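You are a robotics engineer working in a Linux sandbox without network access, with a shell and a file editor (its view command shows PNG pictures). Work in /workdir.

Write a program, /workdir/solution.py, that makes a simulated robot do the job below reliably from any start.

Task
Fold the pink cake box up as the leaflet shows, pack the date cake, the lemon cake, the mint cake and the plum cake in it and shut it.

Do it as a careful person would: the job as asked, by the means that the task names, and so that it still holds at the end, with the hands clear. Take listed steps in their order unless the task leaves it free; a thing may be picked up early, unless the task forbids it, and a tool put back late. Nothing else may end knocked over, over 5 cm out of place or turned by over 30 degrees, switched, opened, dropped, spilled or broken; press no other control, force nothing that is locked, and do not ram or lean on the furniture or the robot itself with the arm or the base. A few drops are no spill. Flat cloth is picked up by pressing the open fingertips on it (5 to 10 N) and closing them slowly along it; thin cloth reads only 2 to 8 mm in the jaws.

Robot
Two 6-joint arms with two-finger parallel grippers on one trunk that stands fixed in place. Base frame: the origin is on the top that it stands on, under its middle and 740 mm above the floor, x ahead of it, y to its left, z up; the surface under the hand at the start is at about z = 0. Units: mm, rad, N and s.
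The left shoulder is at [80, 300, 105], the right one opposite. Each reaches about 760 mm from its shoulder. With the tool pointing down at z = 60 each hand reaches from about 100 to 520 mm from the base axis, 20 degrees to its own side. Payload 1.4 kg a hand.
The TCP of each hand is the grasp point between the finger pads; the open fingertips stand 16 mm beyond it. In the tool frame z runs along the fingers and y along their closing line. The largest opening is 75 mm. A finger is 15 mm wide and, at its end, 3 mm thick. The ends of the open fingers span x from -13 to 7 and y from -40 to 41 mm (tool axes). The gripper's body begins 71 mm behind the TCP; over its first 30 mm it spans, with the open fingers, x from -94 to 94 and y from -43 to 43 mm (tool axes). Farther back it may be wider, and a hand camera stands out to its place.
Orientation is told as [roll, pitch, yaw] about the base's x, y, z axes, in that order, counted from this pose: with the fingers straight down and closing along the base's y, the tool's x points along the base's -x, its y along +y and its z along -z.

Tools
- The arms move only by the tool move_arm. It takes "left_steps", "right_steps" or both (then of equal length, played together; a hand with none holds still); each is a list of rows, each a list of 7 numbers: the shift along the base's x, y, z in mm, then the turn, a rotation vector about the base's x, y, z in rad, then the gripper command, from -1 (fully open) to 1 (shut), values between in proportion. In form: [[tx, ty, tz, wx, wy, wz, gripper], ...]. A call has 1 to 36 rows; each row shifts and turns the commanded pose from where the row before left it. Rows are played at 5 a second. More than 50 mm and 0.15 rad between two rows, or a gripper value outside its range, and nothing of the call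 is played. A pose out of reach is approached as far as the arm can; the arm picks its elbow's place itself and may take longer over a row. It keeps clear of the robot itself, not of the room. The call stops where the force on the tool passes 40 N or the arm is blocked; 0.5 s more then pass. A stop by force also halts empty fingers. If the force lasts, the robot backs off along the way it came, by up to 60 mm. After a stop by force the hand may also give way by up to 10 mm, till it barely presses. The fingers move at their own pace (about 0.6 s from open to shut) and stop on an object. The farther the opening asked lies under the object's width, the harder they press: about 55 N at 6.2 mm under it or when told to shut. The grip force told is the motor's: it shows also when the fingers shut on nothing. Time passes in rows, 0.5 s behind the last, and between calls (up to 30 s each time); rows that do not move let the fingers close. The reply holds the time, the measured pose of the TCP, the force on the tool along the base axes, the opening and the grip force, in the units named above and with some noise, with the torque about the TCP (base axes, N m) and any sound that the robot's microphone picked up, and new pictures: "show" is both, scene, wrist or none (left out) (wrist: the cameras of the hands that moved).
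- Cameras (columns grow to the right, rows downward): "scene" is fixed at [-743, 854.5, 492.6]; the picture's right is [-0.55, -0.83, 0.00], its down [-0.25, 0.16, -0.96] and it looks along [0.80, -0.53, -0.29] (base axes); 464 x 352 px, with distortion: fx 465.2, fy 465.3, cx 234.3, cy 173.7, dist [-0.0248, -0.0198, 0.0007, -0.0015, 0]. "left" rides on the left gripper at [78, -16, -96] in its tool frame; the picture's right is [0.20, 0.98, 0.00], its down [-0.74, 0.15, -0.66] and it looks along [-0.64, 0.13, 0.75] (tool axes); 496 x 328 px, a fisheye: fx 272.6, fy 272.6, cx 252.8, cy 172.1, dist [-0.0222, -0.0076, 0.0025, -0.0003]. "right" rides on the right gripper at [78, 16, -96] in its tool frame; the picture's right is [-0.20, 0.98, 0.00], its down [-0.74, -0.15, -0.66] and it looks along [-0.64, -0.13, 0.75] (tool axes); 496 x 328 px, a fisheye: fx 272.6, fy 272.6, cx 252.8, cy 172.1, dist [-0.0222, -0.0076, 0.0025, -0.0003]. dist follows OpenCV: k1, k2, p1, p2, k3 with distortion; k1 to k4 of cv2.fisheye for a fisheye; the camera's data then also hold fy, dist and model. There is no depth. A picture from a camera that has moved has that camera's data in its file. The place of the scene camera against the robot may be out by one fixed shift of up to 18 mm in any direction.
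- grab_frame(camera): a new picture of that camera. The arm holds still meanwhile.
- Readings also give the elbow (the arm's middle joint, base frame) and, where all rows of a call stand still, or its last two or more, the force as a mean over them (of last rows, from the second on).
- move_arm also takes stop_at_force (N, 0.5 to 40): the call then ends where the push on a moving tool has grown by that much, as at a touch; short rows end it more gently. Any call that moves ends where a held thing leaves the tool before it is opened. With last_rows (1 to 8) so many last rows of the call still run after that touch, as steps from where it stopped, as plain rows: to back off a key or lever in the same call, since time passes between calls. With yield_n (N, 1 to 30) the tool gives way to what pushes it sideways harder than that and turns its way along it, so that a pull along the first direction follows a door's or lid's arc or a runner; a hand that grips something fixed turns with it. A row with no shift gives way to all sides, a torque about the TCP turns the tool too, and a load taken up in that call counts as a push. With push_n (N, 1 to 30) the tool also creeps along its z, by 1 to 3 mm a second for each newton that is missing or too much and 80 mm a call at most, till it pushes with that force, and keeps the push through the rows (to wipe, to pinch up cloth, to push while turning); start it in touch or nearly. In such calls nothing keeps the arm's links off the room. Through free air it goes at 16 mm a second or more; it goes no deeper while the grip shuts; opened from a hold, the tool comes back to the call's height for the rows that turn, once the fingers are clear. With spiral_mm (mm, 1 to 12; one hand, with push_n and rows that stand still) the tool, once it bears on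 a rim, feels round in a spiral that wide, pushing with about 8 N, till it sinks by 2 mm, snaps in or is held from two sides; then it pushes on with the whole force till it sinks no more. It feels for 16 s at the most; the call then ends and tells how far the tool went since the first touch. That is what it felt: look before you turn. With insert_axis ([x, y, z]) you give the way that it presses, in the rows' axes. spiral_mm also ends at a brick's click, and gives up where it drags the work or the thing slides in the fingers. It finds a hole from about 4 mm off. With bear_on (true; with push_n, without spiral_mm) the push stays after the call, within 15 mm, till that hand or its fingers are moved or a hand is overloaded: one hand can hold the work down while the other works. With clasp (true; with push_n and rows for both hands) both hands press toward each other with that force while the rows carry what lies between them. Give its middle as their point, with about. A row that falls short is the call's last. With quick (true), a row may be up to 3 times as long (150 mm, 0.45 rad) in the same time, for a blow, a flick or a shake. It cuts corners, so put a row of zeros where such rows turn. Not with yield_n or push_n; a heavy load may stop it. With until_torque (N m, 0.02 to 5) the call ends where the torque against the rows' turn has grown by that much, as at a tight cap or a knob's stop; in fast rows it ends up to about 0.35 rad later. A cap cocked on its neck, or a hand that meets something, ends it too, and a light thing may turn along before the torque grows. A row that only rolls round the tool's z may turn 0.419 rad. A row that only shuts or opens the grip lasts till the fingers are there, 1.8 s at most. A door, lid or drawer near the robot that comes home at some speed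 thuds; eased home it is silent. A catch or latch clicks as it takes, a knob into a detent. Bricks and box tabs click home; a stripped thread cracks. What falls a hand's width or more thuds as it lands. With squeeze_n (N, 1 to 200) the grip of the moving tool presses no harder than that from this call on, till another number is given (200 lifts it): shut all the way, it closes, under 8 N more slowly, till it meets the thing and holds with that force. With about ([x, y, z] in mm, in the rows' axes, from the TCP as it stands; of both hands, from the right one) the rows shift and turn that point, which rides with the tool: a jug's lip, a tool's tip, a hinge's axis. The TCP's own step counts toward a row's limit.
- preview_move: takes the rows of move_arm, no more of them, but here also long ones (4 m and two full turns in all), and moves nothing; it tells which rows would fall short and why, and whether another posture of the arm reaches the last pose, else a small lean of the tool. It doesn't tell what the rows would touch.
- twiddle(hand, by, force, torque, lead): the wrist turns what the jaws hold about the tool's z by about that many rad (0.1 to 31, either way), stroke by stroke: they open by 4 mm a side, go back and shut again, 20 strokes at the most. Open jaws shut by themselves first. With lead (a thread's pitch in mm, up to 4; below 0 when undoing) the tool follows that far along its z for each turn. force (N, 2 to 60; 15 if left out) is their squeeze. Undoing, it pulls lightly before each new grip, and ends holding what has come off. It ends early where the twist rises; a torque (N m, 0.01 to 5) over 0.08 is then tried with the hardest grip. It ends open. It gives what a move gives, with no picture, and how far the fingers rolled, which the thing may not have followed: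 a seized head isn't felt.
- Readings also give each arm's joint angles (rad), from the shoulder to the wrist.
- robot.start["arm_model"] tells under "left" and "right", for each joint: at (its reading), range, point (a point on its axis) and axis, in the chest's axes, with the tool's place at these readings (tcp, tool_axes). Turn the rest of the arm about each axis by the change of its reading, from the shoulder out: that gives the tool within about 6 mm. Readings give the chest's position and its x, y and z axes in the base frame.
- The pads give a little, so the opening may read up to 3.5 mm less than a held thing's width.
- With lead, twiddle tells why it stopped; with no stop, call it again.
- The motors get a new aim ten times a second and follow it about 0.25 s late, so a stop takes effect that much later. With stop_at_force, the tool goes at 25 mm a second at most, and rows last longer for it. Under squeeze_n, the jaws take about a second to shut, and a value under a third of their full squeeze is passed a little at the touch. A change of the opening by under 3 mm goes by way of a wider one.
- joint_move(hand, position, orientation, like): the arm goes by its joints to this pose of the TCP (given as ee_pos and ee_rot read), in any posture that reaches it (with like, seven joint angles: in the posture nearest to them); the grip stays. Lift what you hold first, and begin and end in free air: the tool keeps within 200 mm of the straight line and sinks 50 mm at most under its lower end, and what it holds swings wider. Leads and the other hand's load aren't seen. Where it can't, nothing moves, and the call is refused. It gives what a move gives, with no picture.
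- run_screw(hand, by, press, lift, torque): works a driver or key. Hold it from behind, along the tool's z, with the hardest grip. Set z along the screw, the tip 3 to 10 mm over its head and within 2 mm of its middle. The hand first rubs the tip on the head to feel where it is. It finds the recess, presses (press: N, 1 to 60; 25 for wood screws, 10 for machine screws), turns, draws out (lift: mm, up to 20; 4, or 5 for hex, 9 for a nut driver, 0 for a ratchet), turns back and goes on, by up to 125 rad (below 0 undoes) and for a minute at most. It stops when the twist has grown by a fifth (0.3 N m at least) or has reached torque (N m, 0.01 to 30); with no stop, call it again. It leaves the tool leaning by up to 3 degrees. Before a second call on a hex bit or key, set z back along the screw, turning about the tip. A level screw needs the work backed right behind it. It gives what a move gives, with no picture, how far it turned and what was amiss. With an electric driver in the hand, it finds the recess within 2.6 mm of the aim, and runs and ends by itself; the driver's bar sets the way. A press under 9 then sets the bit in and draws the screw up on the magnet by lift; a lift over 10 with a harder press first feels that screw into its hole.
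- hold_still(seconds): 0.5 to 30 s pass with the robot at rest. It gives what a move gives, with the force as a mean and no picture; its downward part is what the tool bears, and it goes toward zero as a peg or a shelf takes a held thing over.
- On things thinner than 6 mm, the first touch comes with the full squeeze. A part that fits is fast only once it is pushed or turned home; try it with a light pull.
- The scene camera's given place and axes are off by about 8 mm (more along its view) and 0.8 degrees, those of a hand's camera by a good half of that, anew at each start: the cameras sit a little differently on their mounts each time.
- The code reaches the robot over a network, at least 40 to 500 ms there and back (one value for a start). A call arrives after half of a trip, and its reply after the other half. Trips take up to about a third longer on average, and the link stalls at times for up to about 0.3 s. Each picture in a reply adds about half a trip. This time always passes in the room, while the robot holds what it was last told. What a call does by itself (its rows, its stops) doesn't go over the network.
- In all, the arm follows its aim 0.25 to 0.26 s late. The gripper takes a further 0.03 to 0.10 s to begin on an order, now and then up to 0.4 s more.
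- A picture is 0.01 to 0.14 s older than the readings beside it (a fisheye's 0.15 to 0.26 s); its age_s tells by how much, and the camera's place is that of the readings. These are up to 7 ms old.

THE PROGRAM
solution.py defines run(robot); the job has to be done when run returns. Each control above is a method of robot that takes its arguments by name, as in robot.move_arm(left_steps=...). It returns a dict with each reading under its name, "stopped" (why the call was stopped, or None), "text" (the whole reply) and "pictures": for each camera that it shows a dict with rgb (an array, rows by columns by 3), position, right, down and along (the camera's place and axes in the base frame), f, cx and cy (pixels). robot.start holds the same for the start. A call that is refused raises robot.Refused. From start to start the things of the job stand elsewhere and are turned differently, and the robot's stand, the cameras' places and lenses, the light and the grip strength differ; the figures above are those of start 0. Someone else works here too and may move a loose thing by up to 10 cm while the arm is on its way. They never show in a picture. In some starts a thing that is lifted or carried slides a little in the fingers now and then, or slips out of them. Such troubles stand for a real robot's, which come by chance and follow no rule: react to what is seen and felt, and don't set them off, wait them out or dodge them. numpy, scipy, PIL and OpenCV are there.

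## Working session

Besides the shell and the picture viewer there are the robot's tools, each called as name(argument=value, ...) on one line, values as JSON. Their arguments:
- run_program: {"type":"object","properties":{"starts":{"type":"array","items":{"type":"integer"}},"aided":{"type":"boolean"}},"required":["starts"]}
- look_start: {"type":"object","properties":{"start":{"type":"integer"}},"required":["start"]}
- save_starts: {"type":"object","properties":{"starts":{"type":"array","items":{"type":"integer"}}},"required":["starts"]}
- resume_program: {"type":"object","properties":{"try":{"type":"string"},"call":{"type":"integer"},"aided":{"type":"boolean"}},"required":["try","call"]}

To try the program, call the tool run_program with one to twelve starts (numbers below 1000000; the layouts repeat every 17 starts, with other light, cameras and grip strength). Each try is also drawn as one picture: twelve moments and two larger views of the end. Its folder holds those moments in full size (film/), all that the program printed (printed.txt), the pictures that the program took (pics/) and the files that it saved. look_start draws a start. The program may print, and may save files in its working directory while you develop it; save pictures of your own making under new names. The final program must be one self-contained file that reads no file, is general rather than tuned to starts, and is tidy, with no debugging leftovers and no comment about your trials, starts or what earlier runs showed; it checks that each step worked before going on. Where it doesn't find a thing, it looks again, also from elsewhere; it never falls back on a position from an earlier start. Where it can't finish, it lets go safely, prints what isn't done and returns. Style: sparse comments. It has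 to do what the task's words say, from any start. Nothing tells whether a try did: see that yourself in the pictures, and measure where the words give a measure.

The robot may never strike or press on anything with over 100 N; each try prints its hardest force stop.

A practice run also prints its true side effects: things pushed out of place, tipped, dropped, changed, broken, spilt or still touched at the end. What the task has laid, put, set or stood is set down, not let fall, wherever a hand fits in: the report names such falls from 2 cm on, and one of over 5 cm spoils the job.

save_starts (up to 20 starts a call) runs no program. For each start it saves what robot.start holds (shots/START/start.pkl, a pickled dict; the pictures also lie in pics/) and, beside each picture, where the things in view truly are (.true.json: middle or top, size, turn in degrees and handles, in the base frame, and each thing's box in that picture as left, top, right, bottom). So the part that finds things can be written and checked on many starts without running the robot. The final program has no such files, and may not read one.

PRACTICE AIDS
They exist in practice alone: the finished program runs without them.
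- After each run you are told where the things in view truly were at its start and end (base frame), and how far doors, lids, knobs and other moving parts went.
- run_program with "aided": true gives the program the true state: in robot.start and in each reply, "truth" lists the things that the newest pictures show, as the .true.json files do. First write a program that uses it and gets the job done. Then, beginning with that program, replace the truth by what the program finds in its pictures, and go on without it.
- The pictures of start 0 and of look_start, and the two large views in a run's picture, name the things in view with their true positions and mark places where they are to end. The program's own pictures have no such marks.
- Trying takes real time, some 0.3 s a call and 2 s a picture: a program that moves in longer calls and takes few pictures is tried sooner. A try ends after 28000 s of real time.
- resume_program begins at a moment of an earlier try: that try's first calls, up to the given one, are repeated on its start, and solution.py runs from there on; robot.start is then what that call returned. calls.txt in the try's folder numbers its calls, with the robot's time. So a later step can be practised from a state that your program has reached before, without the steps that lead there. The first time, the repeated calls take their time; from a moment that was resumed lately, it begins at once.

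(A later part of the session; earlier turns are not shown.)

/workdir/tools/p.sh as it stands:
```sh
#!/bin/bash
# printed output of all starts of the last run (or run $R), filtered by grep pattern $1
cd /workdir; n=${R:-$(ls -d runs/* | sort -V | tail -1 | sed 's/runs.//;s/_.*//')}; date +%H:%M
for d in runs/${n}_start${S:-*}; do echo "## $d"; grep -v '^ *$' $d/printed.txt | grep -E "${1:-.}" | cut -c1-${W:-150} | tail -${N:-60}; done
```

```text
truly, at the start (base frame, mm): pink cake box middle [244.0, 221.0, 2.0], turned 113.0 degrees; date cake middle [619.0, 128.0, 20.0], turned -176.0 degrees; pink cake box inside top [243.0, 221.0, 3.0], turned 113.0 degrees; lemon cake middle [529.0, 128.0, 20.0], turned 180.0 degrees; mint cake middle [529.0, 38.0, 20.0], turned -176.0 degrees; plum cake middle [619.0, 38.0, 20.0], turned 172.0 degrees; pink cake box inner wall middle [396.0, 286.0, 2.0], turned to 0.0 degrees (shut 90.0, open 0.0); pink cake box wall top middle [371.0, 276.0, 2.0], turned to -0.0 degrees (shut 90.0, open 0.0); pink cake box front wall middle [346.0, 265.0, 2.0], turned to -0.0 degrees (shut 90.0, open 0.0); pink cake box right front ear middle [306.0, 363.0, 2.0], turned to -0.0 degrees (shut 90.0, open 0.0); pink cake box left front ear middle [389.0, 169.0, 2.0], turned to -0.0 degrees (shut 90.0, open 0.0); pink cake box right side middle [203.0, 319.0, 2.0], turned to 0.0 degrees (shut 90.0, open 0.0); pink cake box left side middle [286.0, 124.0, 2.0], turned to 0.0 degrees (shut 90.0, open 0.0); cake box leaflet middle [605.0, -155.0, 133.0], turned 177.0 degrees; cake board middle [574.0, 83.0, 5.0], turned 180.0 degrees; pink cake box back wall middle [142.0, 178.0, 2.0], turned to -0.0 degrees (shut 90.0, open 0.0)
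truly, at the end (base frame, mm): pink cake box inside top [361.0, 212.0, 3.0], turned 134.0 degrees; pink cake box wall top middle [422.0, 270.0, 50.0], turned to 89.7 degrees (shut 90.0, open 0.0); pink cake box front wall middle [425.0, 273.0, 26.0], turned to 89.4 degrees (shut 90.0, open 0.0); pink cake box inner wall middle [420.0, 268.0, 26.0], turned to 89.4 degrees (shut 90.0, open 0.0); pink cake box lid flap middle [417.0, 265.0, 24.0], turned to 86.2 degrees (shut 90.0, open 0.0); pink cake box lid middle [357.0, 208.0, 46.0], turned to 93.7 degrees (shut 90.0, open 0.0); pink cake box right lid wing middle [306.0, 266.0, 28.0], turned to 90.9 degrees (shut 90.0, open 0.0); pink cake box right side middle [306.0, 272.0, 26.0], turned to 89.9 degrees (shut 90.0, open 0.0); pink cake box left lid wing middle [412.0, 154.0, 28.0], turned to 88.9 degrees (shut 90.0, open 0.0); pink cake box left side middle [418.0, 154.0, 26.0], turned to 89.5 degrees (shut 90.0, open 0.0); pink cake box back wall middle [299.0, 153.0, 26.0], turned to 88.4 degrees (shut 90.0, open 0.0); pink cake box right back ear middle [264.0, 195.0, 26.0], turned to 89.6 degrees (shut 90.0, open 0.0); cake board middle [574.0, 83.0, 5.0], turned 180.0 degrees
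truly, parts that move: pink cake box inner wall turns from 90 (shut) to 0 (open) degrees: 0 at the start, -0.6 to 106.1 on the way, 89.4 at the end; pink cake box wall top turns from 90 (shut) to 0 (open) degrees: -0 at the start, -0.6 to 98 on the way, 89.7 at the end; pink cake box front wall turns from 90 (shut) to 0 (open) degrees: -0 at the start, -0 to 90.5 on the way, 89.4 at the end; pink cake box right front ear turns from 90 (shut) to 0 (open) degrees: -0 at the start, -4.1 to 125.3 on the way, 89.6 at the end; pink cake box left front ear turns from 90 (shut) to 0 (open) degrees: -0 at the start, -3.2 to 124.6 on the way, 89.6 at the end; pink cake box right side turns from 90 (shut) to 0 (open) degrees: 0 at the start, 0 to 136.5 on the way, 89.9 at the end; pink cake box left side turns from 90 (shut) to 0 (open) degrees: 0 at the start, 0 to 136 on the way, 89.5 at the end; pink cake box back wall turns from 90 (shut) to 0 (open) degrees: -0 at the start, -2 to 90.5 on the way, 88.4 at the end

start 66: the program ran to its end; ended at 2483 s after 801 calls; force stops 1, the hardest at 50 N; side effects: tea cake on the floor; tea cake on the floor; tea cake on the floor; tea cake on the floor; picture: runs/127_start66/film.png
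truly, at the start (base frame, mm): pink cake box middle [299.0, 209.0, 2.0], turned 99.0 degrees; date cake middle [778.0, 272.0, 20.0], turned -173.0 degrees; pink cake box inside top [298.0, 209.0, 3.0], turned 99.0 degrees; lemon cake middle [688.0, 267.0, 20.0], turned -177.0 degrees; mint cake middle [692.0, 177.0, 20.0], turned -173.0 degrees; plum cake middle [782.0, 182.0, 20.0], turned 175.0 degrees; pink cake box right front ear middle [394.0, 331.0, 2.0], turned to -0.0 degrees (shut 90.0, open 0.0); pink cake box front wall middle [409.0, 226.0, 2.0], turned to -0.0 degrees (shut 90.0, open 0.0); pink cake box wall top middle [436.0, 231.0, 2.0], turned to -0.0 degrees (shut 90.0, open 0.0); pink cake box inner wall middle [462.0, 235.0, 2.0], turned to 0.0 degrees (shut 90.0, open 0.0); pink cake box right side middle [283.0, 313.0, 2.0], turned to 0.0 degrees (shut 90.0, open 0.0); pink cake box left front ear middle [427.0, 122.0, 2.0], turned to -0.0 degrees (shut 90.0, open 0.0); pink cake box left side middle [316.0, 105.0, 2.0], turned to 0.0 degrees (shut 90.0, open 0.0); pink cake box right back ear middle [174.0, 296.0, 2.0], turned to 0.0 degrees (shut 90.0, open 0.0); pink cake box back wall middle [190.0, 191.0, 2.0], turned to -0.0 degrees (shut 90.0, open 0.0); cake box leaflet middle [675.0, -134.0, 133.0], turned 174.0 degrees
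truly, at the end (base frame, mm): cake box leaflet middle [678.0, -138.0, 133.0], turned 175.0 degrees; tea chest lid middle [325.0, -46.0, -282.0], turned to 104.0 degrees (shut 0.0, open 104.0)
truly, parts that move: pink cake box right front ear turns from 90 (shut) to 0 (open) degrees: -0 at the start, -16.7 to 124.2 on the way, 89.6 at the end; pink cake box front wall turns from 90 (shut) to 0 (open) degrees: -0 at the start, -2.8 to 90.5 on the way, 89.4 at the end; pink cake box wall top turns from 90 (shut) to 0 (open) degrees: -0 at the start, -0.6 to 97.9 on the way, 82.2 at the end; pink cake box inner wall turns from 90 (shut) to 0 (open) degrees: 0 at the start, -0.5 to 109.5 on the way, 96.9 at the end; pink cake box right side turns from 90 (shut) to 0 (open) degrees: 0 at the start, 0 to 142.1 on the way, 88.8 at the end; pink cake box left front ear turns from 90 (shut) to 0 (open) degrees: -0 at the start, -3.3 to 123.9 on the way, 89.6 at the end; pink cake box left side turns from 90 (shut) to 0 (open) degrees: 0 at the start, 0 to 135.6 on the way, 88.8 at the end; pink cake box right back ear turns from 90 (shut) to 0 (open) degrees: 0 at the start, -16.6 to 163.1 on the way, 95.7 at the end

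start 84: the program ran to its end; ended at 1557 s after 556 calls; force stops 0; side effects: none; picture: runs/127_start84/film.png
truly, at the start (base frame, mm): pink cake box middle [359.0, 147.0, 2.0], turned 102.0 degrees; date cake middle [735.0, 186.0, 20.0], turned -138.0 degrees; pink cake box inside top [357.0, 147.0, 3.0], turned 102.0 degrees; lemon cake middle [664.0, 131.0, 20.0], turned -142.0 degrees; mint cake middle [719.0, 60.0, 20.0], turned -138.0 degrees; plum cake middle [790.0, 115.0, 20.0], turned -150.0 degrees; pink cake box right front ear middle [447.0, 273.0, 2.0], turned to -0.0 degrees (shut 90.0, open 0.0); pink cake box right side middle [337.0, 251.0, 2.0], turned to 0.0 degrees (shut 90.0, open 0.0); pink cake box front wall middle [467.0, 169.0, 2.0], turned to -0.0 degrees (shut 90.0, open 0.0); pink cake box wall top middle [494.0, 175.0, 2.0], turned to -0.0 degrees (shut 90.0, open 0.0); pink cake box inner wall middle [520.0, 180.0, 2.0], turned to 0.0 degrees (shut 90.0, open 0.0); pink cake box right back ear middle [229.0, 228.0, 2.0], turned to 0.0 degrees (shut 90.0, open 0.0); cake box leaflet middle [597.0, -164.0, 133.0], turned 173.0 degrees; pink cake box back wall middle [250.0, 125.0, 2.0], turned to -0.0 degrees (shut 90.0, open 0.0); pink cake box left front ear middle [490.0, 66.0, 2.0], turned to -0.0 degrees (shut 90.0, open 0.0); pink cake box left side middle [380.0, 43.0, 2.0], turned to 0.0 degrees (shut 90.0, open 0.0)
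truly, at the end (base frame, mm): pink cake box middle [313.0, 213.0, 2.0], turned 148.0 degrees; pink cake box right front ear middle [313.0, 312.0, 26.0], turned to 89.6 degrees (shut 90.0, open 0.0); pink cake box wall top middle [357.0, 284.0, 50.0], turned to 85.4 degrees (shut 90.0, open 0.0); pink cake box right side middle [244.0, 256.0, 26.0], turned to 89.6 degrees (shut 90.0, open 0.0); pink cake box right lid wing middle [246.0, 251.0, 28.0], turned to 91.6 degrees (shut 90.0, open 0.0); pink cake box inner wall middle [355.0, 281.0, 26.0], turned to 93.7 degrees (shut 90.0, open 0.0); pink cake box lid flap middle [353.0, 277.0, 23.0], turned to 86.7 degrees (shut 90.0, open 0.0); pink cake box front wall middle [359.0, 287.0, 26.0], turned to 89.4 degrees (shut 90.0, open 0.0); pink cake box lid middle [310.0, 208.0, 46.0], turned to 93.3 degrees (shut 90.0, open 0.0); pink cake box back wall middle [267.0, 139.0, 26.0], turned to 89.0 degrees (shut 90.0, open 0.0); pink cake box left lid wing middle [376.0, 169.0, 28.0], turned to 90.0 degrees (shut 90.0, open 0.0); pink cake box left side middle [382.0, 170.0, 26.0], turned to 89.5 degrees (shut 90.0, open 0.0); cake box leaflet middle [597.0, -164.0, 133.0], turned 173.0 degrees
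truly, parts that move: pink cake box right front ear turns from 90 (shut) to 0 (open) degrees: -0 at the start, -1.3 to 124.1 on the way, 89.6 at the end; pink cake box right side turns from 90 (shut) to 0 (open) degrees: 0 at the start, 0 to 134.8 on the way, 89.6 at the end; pink cake box front wall turns from 90 (shut) to 0 (open) degrees: -0 at the start, -0 to 90.5 on the way, 89.4 at the end; pink cake box wall top turns from 90 (shut) to 0 (open) degrees: -0 at the start, -0 to 98 on the way, 85.4 at the end; pink cake box inner wall turns from 90 (shut) to 0 (open) degrees: 0 at the start, -1 to 107.2 on the way, 93.7 at the end; pink cake box right back ear turns from 90 (shut) to 0 (open) degrees: 0 at the start, -1.3 to 163 on the way, 94.4 at the end; pink cake box back wall turns from 90 (shut) to 0 (open) degrees: -0 at the start, -2.8 to 90.6 on the way, 89 at the end; pink cake box left front ear turns from 90 (shut) to 0 (open) degrees: -0 at the start, -24.7 to 123.5 on the way, 89.6 at the end
```

```bash
cd /workdir; R=127 W=170 tools/p.sh "TROUBLE|END|Not done|Error"
```

```text
13:41
## runs/127_start34
  TROUBLE #203 the left arm finds no free route ['fold_ear', 'begin', 'arrive', 'approach', 'travel']
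  TROUBLE #227 on the left, the arm would meet the other arm ['fold_ear', 'insist', 'insist', 'follow', 'play']
  TROUBLE #313 the jaws sit on the front wall ['fold_front', 'roll_front', 'lock_front']
  TROUBLE #418 no place was found where both hands reach the box ['fold_flap', 'pry', 'begin', 'arrange', 'arrange']
  TROUBLE #425 no place was found where both hands reach the box ['fold_flap', 'pry', 'begin', 'arrange', 'arrange']
END all done
## runs/127_start36
  TROUBLE #150 on the left, the arm would meet the robot's body ['fold_ear', 'insist', 'insist', 'follow', 'play']
  TROUBLE #312 on the left, the arm would meet the robot's body ['fold_flap', 'pry', 'begin', 'hold', 'follow', 'play']
END st recent call last):
    if s.L.reply['time'] > s.limit or s.rounds > 6: raise RuntimeError('dev limit')
RuntimeError: dev limit
## runs/127_start37
END all done
## runs/127_start39
  TROUBLE #334 the right arm was stopped in row 6 (right hand): the arm was blocked (hand on something ou ['fold_flap', 'pry', 'nudge', 'follow', 'play']
  TROUBLE #371 on the left, the arm would meet the other arm ['fold_flap', 'sweep', 'follow', 'play']
END all done
## runs/127_start41
  TROUBLE #460 the flap does not stay in ['shut']
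  TROUBLE #482 the lid sticks ['shut']
  TROUBLE #510 on the right, the arm would meet the other arm ['shut', 'follow', 'play']
  TROUBLE #544 on the right, the arm would meet the other arm ['shut', 'follow', 'play']
  TROUBLE #585 the box is not seen plainly ['shut', 'after', 'see', 'see']
  TROUBLE in recover #600 the box is not seen plainly
  TROUBLE in recover #614 the box is not seen plainly
  TROUBLE in recover #629 the box is not seen plainly
  TROUBLE in recover #644 the box is not seen plainly
  TROUBLE in recover #659 the box is not seen plainly
END  try: Job.recover(s, name)
## runs/127_start42
END all done
## runs/127_start44
  TROUBLE #94 the right arm was stopped in row 6 (right hand): the arm was blocked (hand on something ou ['fold_flap', 'pry', 'nudge', 'follow', 'play']
END st recent call last):
    if s.L.reply['time'] > s.limit or s.rounds > 6: raise RuntimeError('dev limit')
RuntimeError: dev limit
## runs/127_start45
  TROUBLE #169 the left arm was stopped in row 35 (left hand): the force on the tool passed its limit at  ['fold_ear', 'insist', 'insist', 'follow', 'play']
END all done
## runs/127_start48
  TROUBLE #216 on the right, the arm would meet the robot's body ['fold_flap', 'sweep', 'follow', 'play']
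  TROUBLE #233 on the right, the arm would meet the robot's body ['fold_flap', 'sweep', 'follow', 'play']
END all done
## runs/127_start55
  TROUBLE #309 on the left, the arm would meet the other arm ['fold_front', 'roll_front', 'lock_front', 'insist', 'insist', 'follow', 'play']
  TROUBLE #358 the left arm was stopped in row 8 (left hand): the force on the tool passed its limit at 4 ['fold_front', 'lock_front', 'insist', 'insist', 'follow', 'play
  TROUBLE #381 the left arm was stopped in row 11 (left hand): the force on the tool passed its limit at  ['fold_front', 'lock_front', 'insist', 'insist', 'follow', 'play
  TROUBLE #399 the left arm was stopped in row 6 (left hand): the arm was blocked; the commanded pose is  ['fold_flap', 'pry', 'nudge', 'follow', 'play']
  TROUBLE #411 the left arm was stopped in row 6 (left hand): the arm was blocked; the commanded pose is  ['fold_flap', 'pry', 'nudge', 'follow', 'play']
  TROUBLE #457 the left arm was stopped in row 1 (left hand): the arm was blocked (hand on something outs ['fold_flap', 'sweep', 'settle', 'follow', 'play']
  TROUBLE #479 on the left, the arm would meet the robot's body ['fold_flap', 'sweep', 'follow', 'play']
END all done
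## runs/127_start66
  TROUBLE #164 the left arm was stopped in row 35 (right hand): the force on the tool passed its limit at ['fold_ear', 'insist', 'insist', 'follow', 'play']
  TROUBLE #489 the date cake was missed ['pack', 'carry', 'carry']
  TROUBLE #607 the flap does not stay in ['shut']
  TROUBLE #625 the lid sticks ['shut']
  TROUBLE #648 on the right, the arm would meet the other arm ['shut', 'follow', 'play']
  TROUBLE #685 the box is not seen plainly ['shut', 'after', 'see', 'see']
  TROUBLE in recover #701 the box is not seen plainly
  TROUBLE #737 the box is not seen plainly ['shut', 'after', 'see', 'see']
  TROUBLE in recover #753 the box is not seen plainly
  TROUBLE in recover #769 the box is not seen plainly
  TROUBLE in recover #785 the box is not seen plainly
  TROUBLE in recover #801 the box is not seen plainly
END  try: Job.recover(s, name)
## runs/127_start84
  TROUBLE #456 the mint cake was missed ['pack', 'carry', 'carry']
END all done
```

```bash
cd /workdir; wc -l src/*.py; cat src/job.py
```

```text
   230 src/arms.py
    64 src/box.py
   186 src/cakes.py
    68 src/cam.py
   134 src/dev.py
    96 src/find.py
   214 src/hands.py
   472 src/job.py
   176 src/kin.py
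   225 src/plan.py
    61 src/prim.py
   139 src/room.py
   244 src/see.py
    83 src/survey.py
     6 src/t1.py
     8 src/t2.py
    32 src/t3.py
   323 src/ways.py
  2761 total


# crease: the angle that it must keep, how far it is bent for that at first and at most
BENDS = {'side+': (76, 133, 138), 'side-': (76, 133, 138), 'wing+': (88, 153, 166), 'wing-': (88, 153, 166), 'tuck': (66, 126, 136)}
TRAY = 'front', 'top', 'inner', 'side+', 'side-', 'fear+', 'fear-'


class Job(Survey):
    """Each step does one piece of its work and looks at the result; it returns True once nothing is left to do."""

    def __init__(self, robot):
        super().__init__(robot)
        self.tops, self.packed = {name: top for name, (_, top, _) in BENDS.items()}, {}
        self.rounds, self.pinches, self.pushes, self.raised = 0, 0, 0, False
        ears = 'fear+', 'fear-', 'bear+', 'bear-'
        self.steps = [(what, step, name) for what, step, names in (
            ('folding the sides up', Job.fold_flap, ('side+', 'side-')), ('folding the ears in', Job.fold_ear, ears),
            ('rolling the front wall in', Job.fold_front, ('front',)), ("folding the lid's wings and flap up", Job.fold_flap, ('wing+', 'wing-', 'tuck')),
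            ('raising the back wall', Job.fold_back, ('back',)), ('packing the cakes', Job.pack, (1, 2, 3, 4)),
            ('putting the cake board back', Job.restore, ('board',)), ('shutting the lid', Job.shut, ('lid',))) for name in names]

    def work(self):
        while self.steps:
            what, step, name = self.steps[0]
            try:
                self.achieve(step, name)
            except Trouble as trouble:
                if step is not Job.restore:
                    raise
                print(f'Not done: {what} ({trouble}).')
                self.withdraw()
            del self.steps[0]

    def achieve(self, step, name):
        trouble, self.setbacks = None, 0
        for self.rounds in range(10):
            try:
                if trouble:
                    self.recover(name)
                    trouble = None
                if step(self, name):
                    return
                self.setbacks += self.rounds > 0
            except Trouble as error:
                trouble, self.setbacks = error, self.setbacks + 1
        raise trouble or Trouble('the card does not stay as it is folded')

    def withdraw(self):
        """Lets go of everything and lifts both hands clear."""
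        for arm in sorted(self.arms.values(), key=lambda arm: arm is self.holding):
            arm.laden = False
            self.retreat(arm, 0 if arm.opening < 1 else min(arm.opening + 25, WIDE))
        self.holding = None
        for arm in self.arms.values():
            with suppress(Trouble):
                self.park(arm)

    def recover(self, name):
        self.withdraw()
        expected = {name: (self.angles[name], 25)} if name in PANELS and name not in self.belief.fixed else {}
        if name == 'front':
            self.belief.suspect(front=90, top=85, inner=95)
        elif name == 'back':
            expected.update(lid=(self.angles['lid'], 12))
        elif name == 'lid':
            expected.update(back=(55, 20), lid=(35, 25), tuck=(self.angles['tuck'], 12))
        self.after(self.arms[nearer_side(self.B[:3, 3])], 15, **expected)

    def after(self, arm, shift=4, **expected):
        """Looks at what a piece of work has done; expected: crease -> (angle, doubt)."""
        self.belief.suspect()
        self.belief.stir(shift, creases=2)
        for name, (angle, doubt) in expected.items():
            self.belief.expect(name, angle, doubt)
        return self.see(arm, *[name for name in expected if expected[name][1] > 8])

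    def nudge(self, arm, H, down, against):
        """Brings a pad against a flat panel's edge; returns the crease's frame as the finger has felt it."""
        self.approach(arm, down.placed(H))
        arm.follow(down.placed(H))
        H = pose(np.clip(arm.miss[2], -8, 8) * Z) @ H
        arm.follow(against.placed(H))
        return pose(np.clip(arm.miss, -8, 8)) @ H

    def pry(self, name):
        w, middle, _ = FLAPS[name]
        arm, (R, push) = self.begin(pry_task(name, self.angles))
        start = self.B
        for _ in range(3):
            H = self.nudge(arm, self.B @ crease(name, middle), *nudge_way(w, R, push))
            arm.follow(pry_way(w, R, push).placed(H))
            self.after(arm, **{name: (20, 20)}, **({'top': (8, 10)} if name == 'front' else {}))
            if self.gapes(name) or apart(start, self.B, 150) > 25:
                break

    def gapes(self, name):
        if name == 'front':
            return front_edge(*self.front_state())[2] > 28 or self.front_state()[1] > 60
        return FLAPS[name][0] * np.sin(min(self.angles[name], 90) * DEG) > 17

    def sweep(self, name, top):
        w, middle, _ = FLAPS[name]
        arm, R = self.begin(sweep_task(name, self.angles, top))
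        H = self.B @ crease(name, middle)
        (stages, back), extra = sweep_way(w, R, self.angles[name], top), 0
        for stage in stages:
            arm.follow(stage.placed(H, extra))
            extra = extra + arm.settle()
        arm.wait(6)
        arm.follow(back.placed(H))
        ears = {ear: (self.angles[ear] - 3, 8) for ear in PANELS if PANELS[ear][0] == name}
        self.after(arm, **{name: (0.6 * top, 20)}, **ears)

    def fold_flap(self, name):
        least, _, most = BENDS[name]
        if self.angles[name] >= least - self.setbacks:
            return True
        if not self.gapes(name):
            self.pry(name)
        if self.gapes(name):
            self.sweep(name, self.tops[name])
            if self.angles[name] > least - 25:
                self.tops[name] = min(self.tops[name] + np.clip((least + 4 - self.angles[name]) / 0.6, 0, 18), most)

    def fold_ear(self, name):
        side = PANELS[name][0]
        if self.angles[name] > (60 if name[0] == 'f' else 87) - self.setbacks:
            return True
        arm, style = self.begin(ear_task(name, self.angles))
        there, back = ear_way(name, *style)
        self.insist(arm, there.placed(self.B), squeeze_n=28)
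        arm.wait(5)
        self.insist(arm, back.placed(self.B))
        self.after(arm, 10, **{name: (0.58 * style[2], 20), side: (self.angles[side], 6)})

    def front_state(self):
        return self.angles['front'], self.angles['top'] + self.angles['inner']

    @property
    def clicked(self):
        return sum(arm.clicks for arm in self.arms.values()) >= 2

    def front_shut(self):
        return all(self.front_state() > vec(75, 150))

    def fold_front(self, name):
        if self.front_shut() and (self.clicked or self.pinches > 2):
            for part in TRAY:
                self.belief.expect(part, 90, 0.5)
            return True
        if self.front_shut():
            arm, style = self.begin(front_task(lambda *style: joined(straddle_way(*style), seat_way(lean(0, *style))), self.angles, ('base', 'lid')))
            if self.see_front(arm):
                self.approach(arm, straddle_way(*style).placed(self.B @ crease(name)))
            if self.front_shut():
                arm.follow(straddle_way(*style).placed(self.B @ crease(name)))
                self.lock_front(arm, style, self.B @ crease(name))
            return
        if not self.gapes(name):
            self.pry(name)
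        if self.gapes(name):
            self.roll_front()

    def see_front(self, arm):
        self.belief.suspect(front=50, top=50, inner=55)
        return self.after(arm, front=(90, 20), top=(85, 8), inner=(95, 8 if self.clicked else 20), **dict.fromkeys(('fear+', 'fear-'), (90, 8)))

    def roll_front(self):
        front, bend = self.front_state()
        broken = all(self.front_state() > BROKEN - self.setbacks)

        def whole(*style):
            first = [roll_way(*style, front, bend)] if broken else [crimp_way(*style, front, bend), roll_way(*style, 35, 38)]
            return joined(*first, *fork_way(*style), seat_way(lean(0, *style)))

        arm, style = self.begin(front_task(whole, self.angles, ('base', 'lid') if broken else ('base',)))
        if not broken:
            self.insist(arm, crimp_way(*style, front, bend).placed(self.B @ crease('front')), squeeze_n=28)
            self.after(arm, front=(35, 12), top=(38, 15))
            if any(self.front_state() < BROKEN):
                return
            self.approach(arm, roll_way(*style, *self.front_state()).placed(self.B @ crease('front')))
        H = self.B @ crease('front')
        roll = roll_way(*style, *self.front_state())
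        arm.clicks = arm.other.clicks = self.pinches = 0
        for part, sprung in ('front', 50), ('top', 55), ('inner', 20):
            self.belief.expect(part, sprung, 20)
        self.insist(arm, roll.placed(H), squeeze_n=200)
        if self.clicked:
            self.retreat(arm, WIDE, 90)
            return self.see_front(arm)
        arm.wait(30)
        for inward in 27, 32, 29:
            over, down = fork_way(*style, inward)
            self.insist(arm, over.placed(H))
            if arm.miss[2] < 5:
                self.insist(arm, down.placed(H))
                break
            self.insist(arm, roll[-2:-1].placed(H))
        self.lock_front(arm, style, H)

    def lock_front(self, arm, style, H):
        if arm.tip()[2] > 27:
            raise Trouble('the jaws sit on the front wall')
        self.pinches += 1
        for squeeze in 6, 7 + 4 * self.pinches:
            close, stroke, leave = pinch_way(*style, squeeze)
            self.insist(arm, close.placed(H), squeeze_n=200)
            for _ in range(3):
                if arm.opening > 10.5:
                    self.insist(arm, joined(fork_way(*style)[1][-1:], close).placed(H))
            self.insist(arm, joined(stroke, leave[:2]).placed(H), squeeze_n=squeeze)
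            if self.clicked:
                break
        self.insist(arm, joined(leave[2:], seat_way(lean(0, *style), 6)).placed(H), squeeze_n=200)
        self.see_front(arm)

    def fold_back(self, name):
        if self.closure > 42 - self.setbacks and (self.raised or self.setbacks > 5):
            return True
        if self.closure < 17:
            for wing in 'wing+', 'wing-':
                if self.angles[wing] < 83 and not self.rounds:
                    self.sweep(wing, self.tops[wing])
            arm, style = self.begin(tilt_task(self.angles))
            (there, back), expected = tilt_way(*style), dict(back=(0.6 * style[1] - 12, 12), lid=(0, 3))
        else:
            arm, style = self.begin(raise_task(self.angles))
            (there, back), expected, self.raised = raise_way(style, self.angles), dict(back=(45, 12), lid=(12, 8)), True
        self.insist(arm, there.placed(self.B), squeeze_n=200)
        arm.wait(7)
        self.insist(arm, back.placed(self.B))
        self.after(arm, 10, **expected)

    @property
    def cakes(self):
        return {name: self.B @ self.packed[name] if name in self.packed else self.room.cakes[name] for name in FLAVOURS}

    def glance(self, arm):
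        """A new picture; if it should show the box and does not, the box is sought first."""
        sight, here = self.snap(arm), Way(points=[arm.at])
        self.belief.stir(2)
        if self.belief.update(sight) < 0.45 and norm(apply(inv(self.B), arm.tip())[:2]) < 130:
            self.see(arm)
            self.approach(arm, here)
            return self.snap(arm)
        return sight

    def spot_cakes(self, arm, sought):
        """Notes where the cakes in a new picture lie; returns the sought one's pose as seen, or None."""
        def search(name, reach):
            C, (share,) = locate(name, [sight], self.belief, seeds(self.cakes[name][:3, 3], reach, 10, (0, 45)), (6, 6, 3, 0.3))
            return share + 0.17 * (name == sought and reach == 30), turned_like(C, self.cakes[name])

        sight, found = self.glance(arm), {}
        camera = self.belief.camera(sight)
        for name, last in self.cakes.items():
            due = name not in self.packed and sight.shows(sight.view.project(apply(last, 30 * CORNERS), camera), 200).all()
            share, C = search(name, 30)
            if share < (0.55 if name == sought else 0.35 if due else -1):
                share, C = max((share, C), search(name, 350 if name == sought else 130), key=lambda find: find[0])
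            if share > 0.35:
                if norm(C[:2, 3] - last[:2, 3]) < 12:
                    C[:3, :3] = blend(last, C, 0.6)[:3, :3]
                found[name] = C
                self.note_cake(name, C, C[:3, 3] + CAKE * Z - camera[:3, 3])
        return found.get(sought)

    def note_cake(self, name, C, ray=-Z):
        inside = np.abs(apply(inv(self.B), C[:3, 3])[:2]).max() < 66
        support = CARD if inside else BOARD[2] * (self.room.from_board(C[:3, 3] * (1, 1, 0)) < 0)
        lies = C[2, 3] < support + 14
        C = pose((support - C[2, 3]) * lies * (ray / ray[2] if inside else Z)) @ C
        for table in self.packed, self.room.cakes:
            table.pop(name, None)
        if inside and lies:
            self.packed[name] = inv(self.B) @ C
        else:
            self.room.cakes[name] = C

    def find_cake(self, name):
        """Looks for a cake where it was last, then elsewhere."""
        last, box, board = (T[:3, 3] for T in (self.cakes[name], self.B, self.room.board))
        for target in last, (box + last) / 2, box, board, *(last + 90 * ring(4)):
            arm = self.arms[nearer_side(target)]
            with suppress(Trouble):
                self.look_at(arm, target + CAKE * Z)
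            if self.spot_cakes(arm, name) is not None:
                return
        raise Trouble(f'the {name} cake is not to be seen')

    def pack(self, count):
        astray = [name for name, C in self.packed.items() if under_flaps(C) > 2 * self.setbacks]
        if len(self.packed) >= count and not astray:
            return True
        self.let_go()
        name = min(astray or self.room.cakes, key=lambda name: min(norm(self.cakes[name][:3, 3] - foot) for foot in FOOT.values()))
        if self.rounds == 0 and count == 1 or self.setbacks > 1 and not astray:
            self.find_cake(name)
            with suppress(Stuck):
                self.arrange(pack_task(self.room, self.angles))
        while True:
            others = [T for other, T in self.cakes.items() if other != name]
            plan = plan_packing(self.room, self.cakes[name], others)
            if plan:
                return self.carry(name, *plan)
            self.bring_nearer(name)

    def bring_nearer(self, name):
        """Pushes the board until a cake that lies too far off can be grasped, and the others too if that is as easy."""
        def cost(board):
            return sum(remoteness(side, board @ C) * (0.7 + (other == name)) for other, C in aboard.items()) + misplacement(board, room.home, 0.6) ** 2 / 250

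        room, side = self.room, nearer_side(self.room.board[:3, 3])
        if name in self.packed or self.cakes[name][2, 3] < 5 or self.pushes > 11:
            raise Trouble(f'the {name} cake cannot be reached')
        if not self.pushes:
            room.home = room.board = self.find_board(room.board)
        aboard = {other: inv(room.board) @ C for other, C in room.cakes.items() if C[2, 3] > 5}
        self.push_board(cost)

    def restore(self, _):
        if misplacement(self.room.board, self.room.home) < 20 + 3 * self.setbacks:
            return True
        if not self.rounds:
            self.room.board = self.find_board(self.room.board)
        self.push_board(lambda board: misplacement(board, self.room.home, 0.6))

    def push_board(self, cost):
        arm = self.arms[nearer_side(self.room.board[:3, 3])]
        way = plan_push(self.room, arm.side, cost)
        self.pushes += 1
        self.clear_for(arm.side, way)
        self.approach(arm, way)
        try:
            arm.follow(way[:3])
            arm.follow(way[3:])
        except Trouble:
            self.retreat(arm, 0)
        self.room.move_board(self.find_board(blend(self.room.board, way.style, 0.8)))
        for name in list(self.room.cakes):
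            self.find_cake(name)

    def find_board(self, guess):
        arm, sights = self.arms[nearer_side(guess[:3, 3])], []
        for aside in 0 * X, *(40 * ring(3)):
            self.look_at(arm, guess[:3, 3] + aside, (130, 190))
            sights.append(self.snap(arm))
            board, shares = locate('board', sights, self.belief, seeds(guess[:3, 3], 120, 10, range(0, 90, 10)), (6, 6, 0, 0.05))
            if shares.sum() > 0.2 + 0.12 * len(sights):
                return turned_like(board, guess)
        raise Trouble('the cake board is not to be seen')

    def reach_for(self, arm, name, way):
        """Goes to where a way begins and looks; returns how the cake lies against the plan, or None if that is too far off."""
        planned = self.cakes[name]
        self.clear_for(arm.side, way)
        self.approach(arm, way)
        C = self.spot_cakes(arm, name)
        if C is None:
            self.find_cake(name)
        elif apart(C, planned, CAKE[0]) < 30:
            C[2, 3] = planned[2, 3] + np.clip(0.5 * (C[2, 3] - planned[2, 3]), -4, 4)
            if inverse(arm.side, C @ inv(planned) @ way.poses()[0])[1] > -0.06:
                return C @ inv(planned)

    def carry(self, name, side, place, pick, drop):
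        arm, grasp, B = self.arms[side], inv(pick) @ self.cakes[name], self.B
        above = [Way(points=[waypoint(lifted(side, T), 62 if name in self.packed else WIDE)]) for T in (pick, drop)]
        shift = self.reach_for(arm, name, joined(*above))
        if shift is None:
            return
        pick = shift @ pick
        tip, top = apply(pick, TIP), apply(lifted(side, pick), TIP)
        arm.follow(above[0][:].to((tip + top) / 2, R=pick[:3, :3]).to(tip, speed=8).to(opening=52).to(shut=True).to().to().to().to()[1:], squeeze_n=20)
        if not 46 < arm.opening < 62:
            raise Trouble(f'the {name} cake was missed')
        arm.laden = True
        try:
            arm.follow(Way(pick[:3, :3]).to(top, speed=12))
            self.approach(arm, above[1])
            sight, held = self.glance(arm), arm.T @ grasp
            if apart(B, self.B, 60) > 20:
                raise Trouble('the box has moved')
            seen, (share,) = locate(name, [sight], self.belief, seeds(held[:3, 3], 8, 8, [heading(held) / DEG]), (4, 4, 4, 0.05))
            slid = np.clip(seen[:3, 3] - held[:3, 3], -15, 15) * (share > 0.15)
            place, drop = (self.B @ inv(B) @ T for T in (place, pose(-slid) @ drop))
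            outward = self.B[:3, :2] @ np.sign((inv(self.B) @ place)[:2, 3])
            if not any(self.lower(arm, pose(aside * outward) @ drop) for aside in (0, 5, 9)):
                raise Trouble(f'something lies under the {name} cake')
            self.release(arm)
            self.note_cake(name, place)
        except Trouble:
            if arm.opening > 40 and arm.laden:
                arm.follow(Way(points=[waypoint(lifted(side, arm.T), 52)]))
                self.approach(arm, above[0])
                self.lower(arm, pick)
                self.release(arm)
            arm.laden = False
            self.retreat(arm, WIDE, 80)
        self.find_cake(name)

    @staticmethod
    def lower(arm, T):
        """Sets a held cake down; returns whether it got all the way."""
        tip = apply(T, TIP)
        arm.follow(Way(T[:3, :3], 52).to(tip + 25 * Z, speed=12).to(tip, 3 * T[2, 2] ** 3 * Z, speed=6).to())
        return arm.miss[2] < 9

    @staticmethod
    def release(arm):
        arm.laden = False
        top = apply(lifted(arm.side, tool_pose(arm.at)), TIP)
        arm.follow(Way(points=[arm.at]).to(opening=arm.opening + 7.5).to().to().to(top, speed=12)[1:])

    @property
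    def closure(self):
        return self.angles['back'] + self.angles['lid']

    def shut(self, name):
        """One hand brings the lid over and keeps it from springing back until it stays shut by itself."""
        plan = self.arrange(shut_task(self.angles))
        arm, style = self.arms[plan.side], plan.way.style
        self.clear_for(arm.side, plan.way.placed(self.B))
        waiting = plan.hold.placed(self.B)
        self.clear_for(arm.other.side, waiting)
        self.approach(arm.other, waiting)
        if not self.arrive(arm, plan.way):
            return
        ajar = self.closure < 167
        arm.follow(reach_behind(style, self.angles, 158 if ajar else self.closure).placed(self.B))
        self.holding, lag = arm, 0
        if ajar:
            self.after(arm.other, back=(89, 2), lid=(66, 6))
            lag = 158 - self.closure
            if lag > 18:
                raise Trouble('the lid sticks')
        spurned = []
        for attempt in range(5):
            if self.closure > 167 or self.tuck_in(arm, push_way(style, 0, 164 + lag, 173 + lag, 4), 114 + 3 * attempt, spurned):
                arm.follow(push_way(style, 0, 174 + lag, 180 + lag, 5.5).placed(self.B))
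                arm.wait(12)
            felt = arm.tip()[2]
            arm.follow(push_way(style, 0, 160 + lag, 156 + lag).placed(self.B))
            arm.wait(15)
            self.belief.suspect(lid=66, tuck=60)
            self.after(arm.other, lid=(90, 8), tuck=(85, 8))
            if self.closure > 175 - self.setbacks and 35 < felt < 58:
                self.withdraw()
                return True
        raise Trouble('the flap does not stay in')

    def tuck_in(self, arm, push, pinch, spurned):
        """The other hand leads the lid's flap in behind the front wall; returns whether it is there."""
        guide, state = arm.other, (self.closure - 90, self.angles['tuck'], pinch)
        pusher = spheres(arm.side, np.vstack([arm.q, arm.reckon(arm.command), inverse(arm.side, push.placed(self.B).poses())[0]]), 0)
        grip = best_help(self.room, guide.side, self.B, guide_offers(*state, spurned=spurned), pusher[:, None])[1].style
        over, down, leave = (way.placed(self.B) for way in guide_way(grip, *state))
        self.approach(guide, over)
        try:
            self.insist(guide, joined(over, down), squeeze_n=20)
            if guide.miss[2] < 10:
                with suppress(Barred):
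                    arm.follow(push.placed(self.B))
            self.insist(guide, leave)
        except Barred:
            spurned.append(grip[1:])
            self.insist(guide, over[1::-1])
        self.belief.suspect(lid=78, tuck=62)
        self.belief.suspect(lid=66)
        self.after(guide, lid=(84, 8), tuck=(93, 8))
        return self.closure > 168 and self.angles['tuck'] > 78
```

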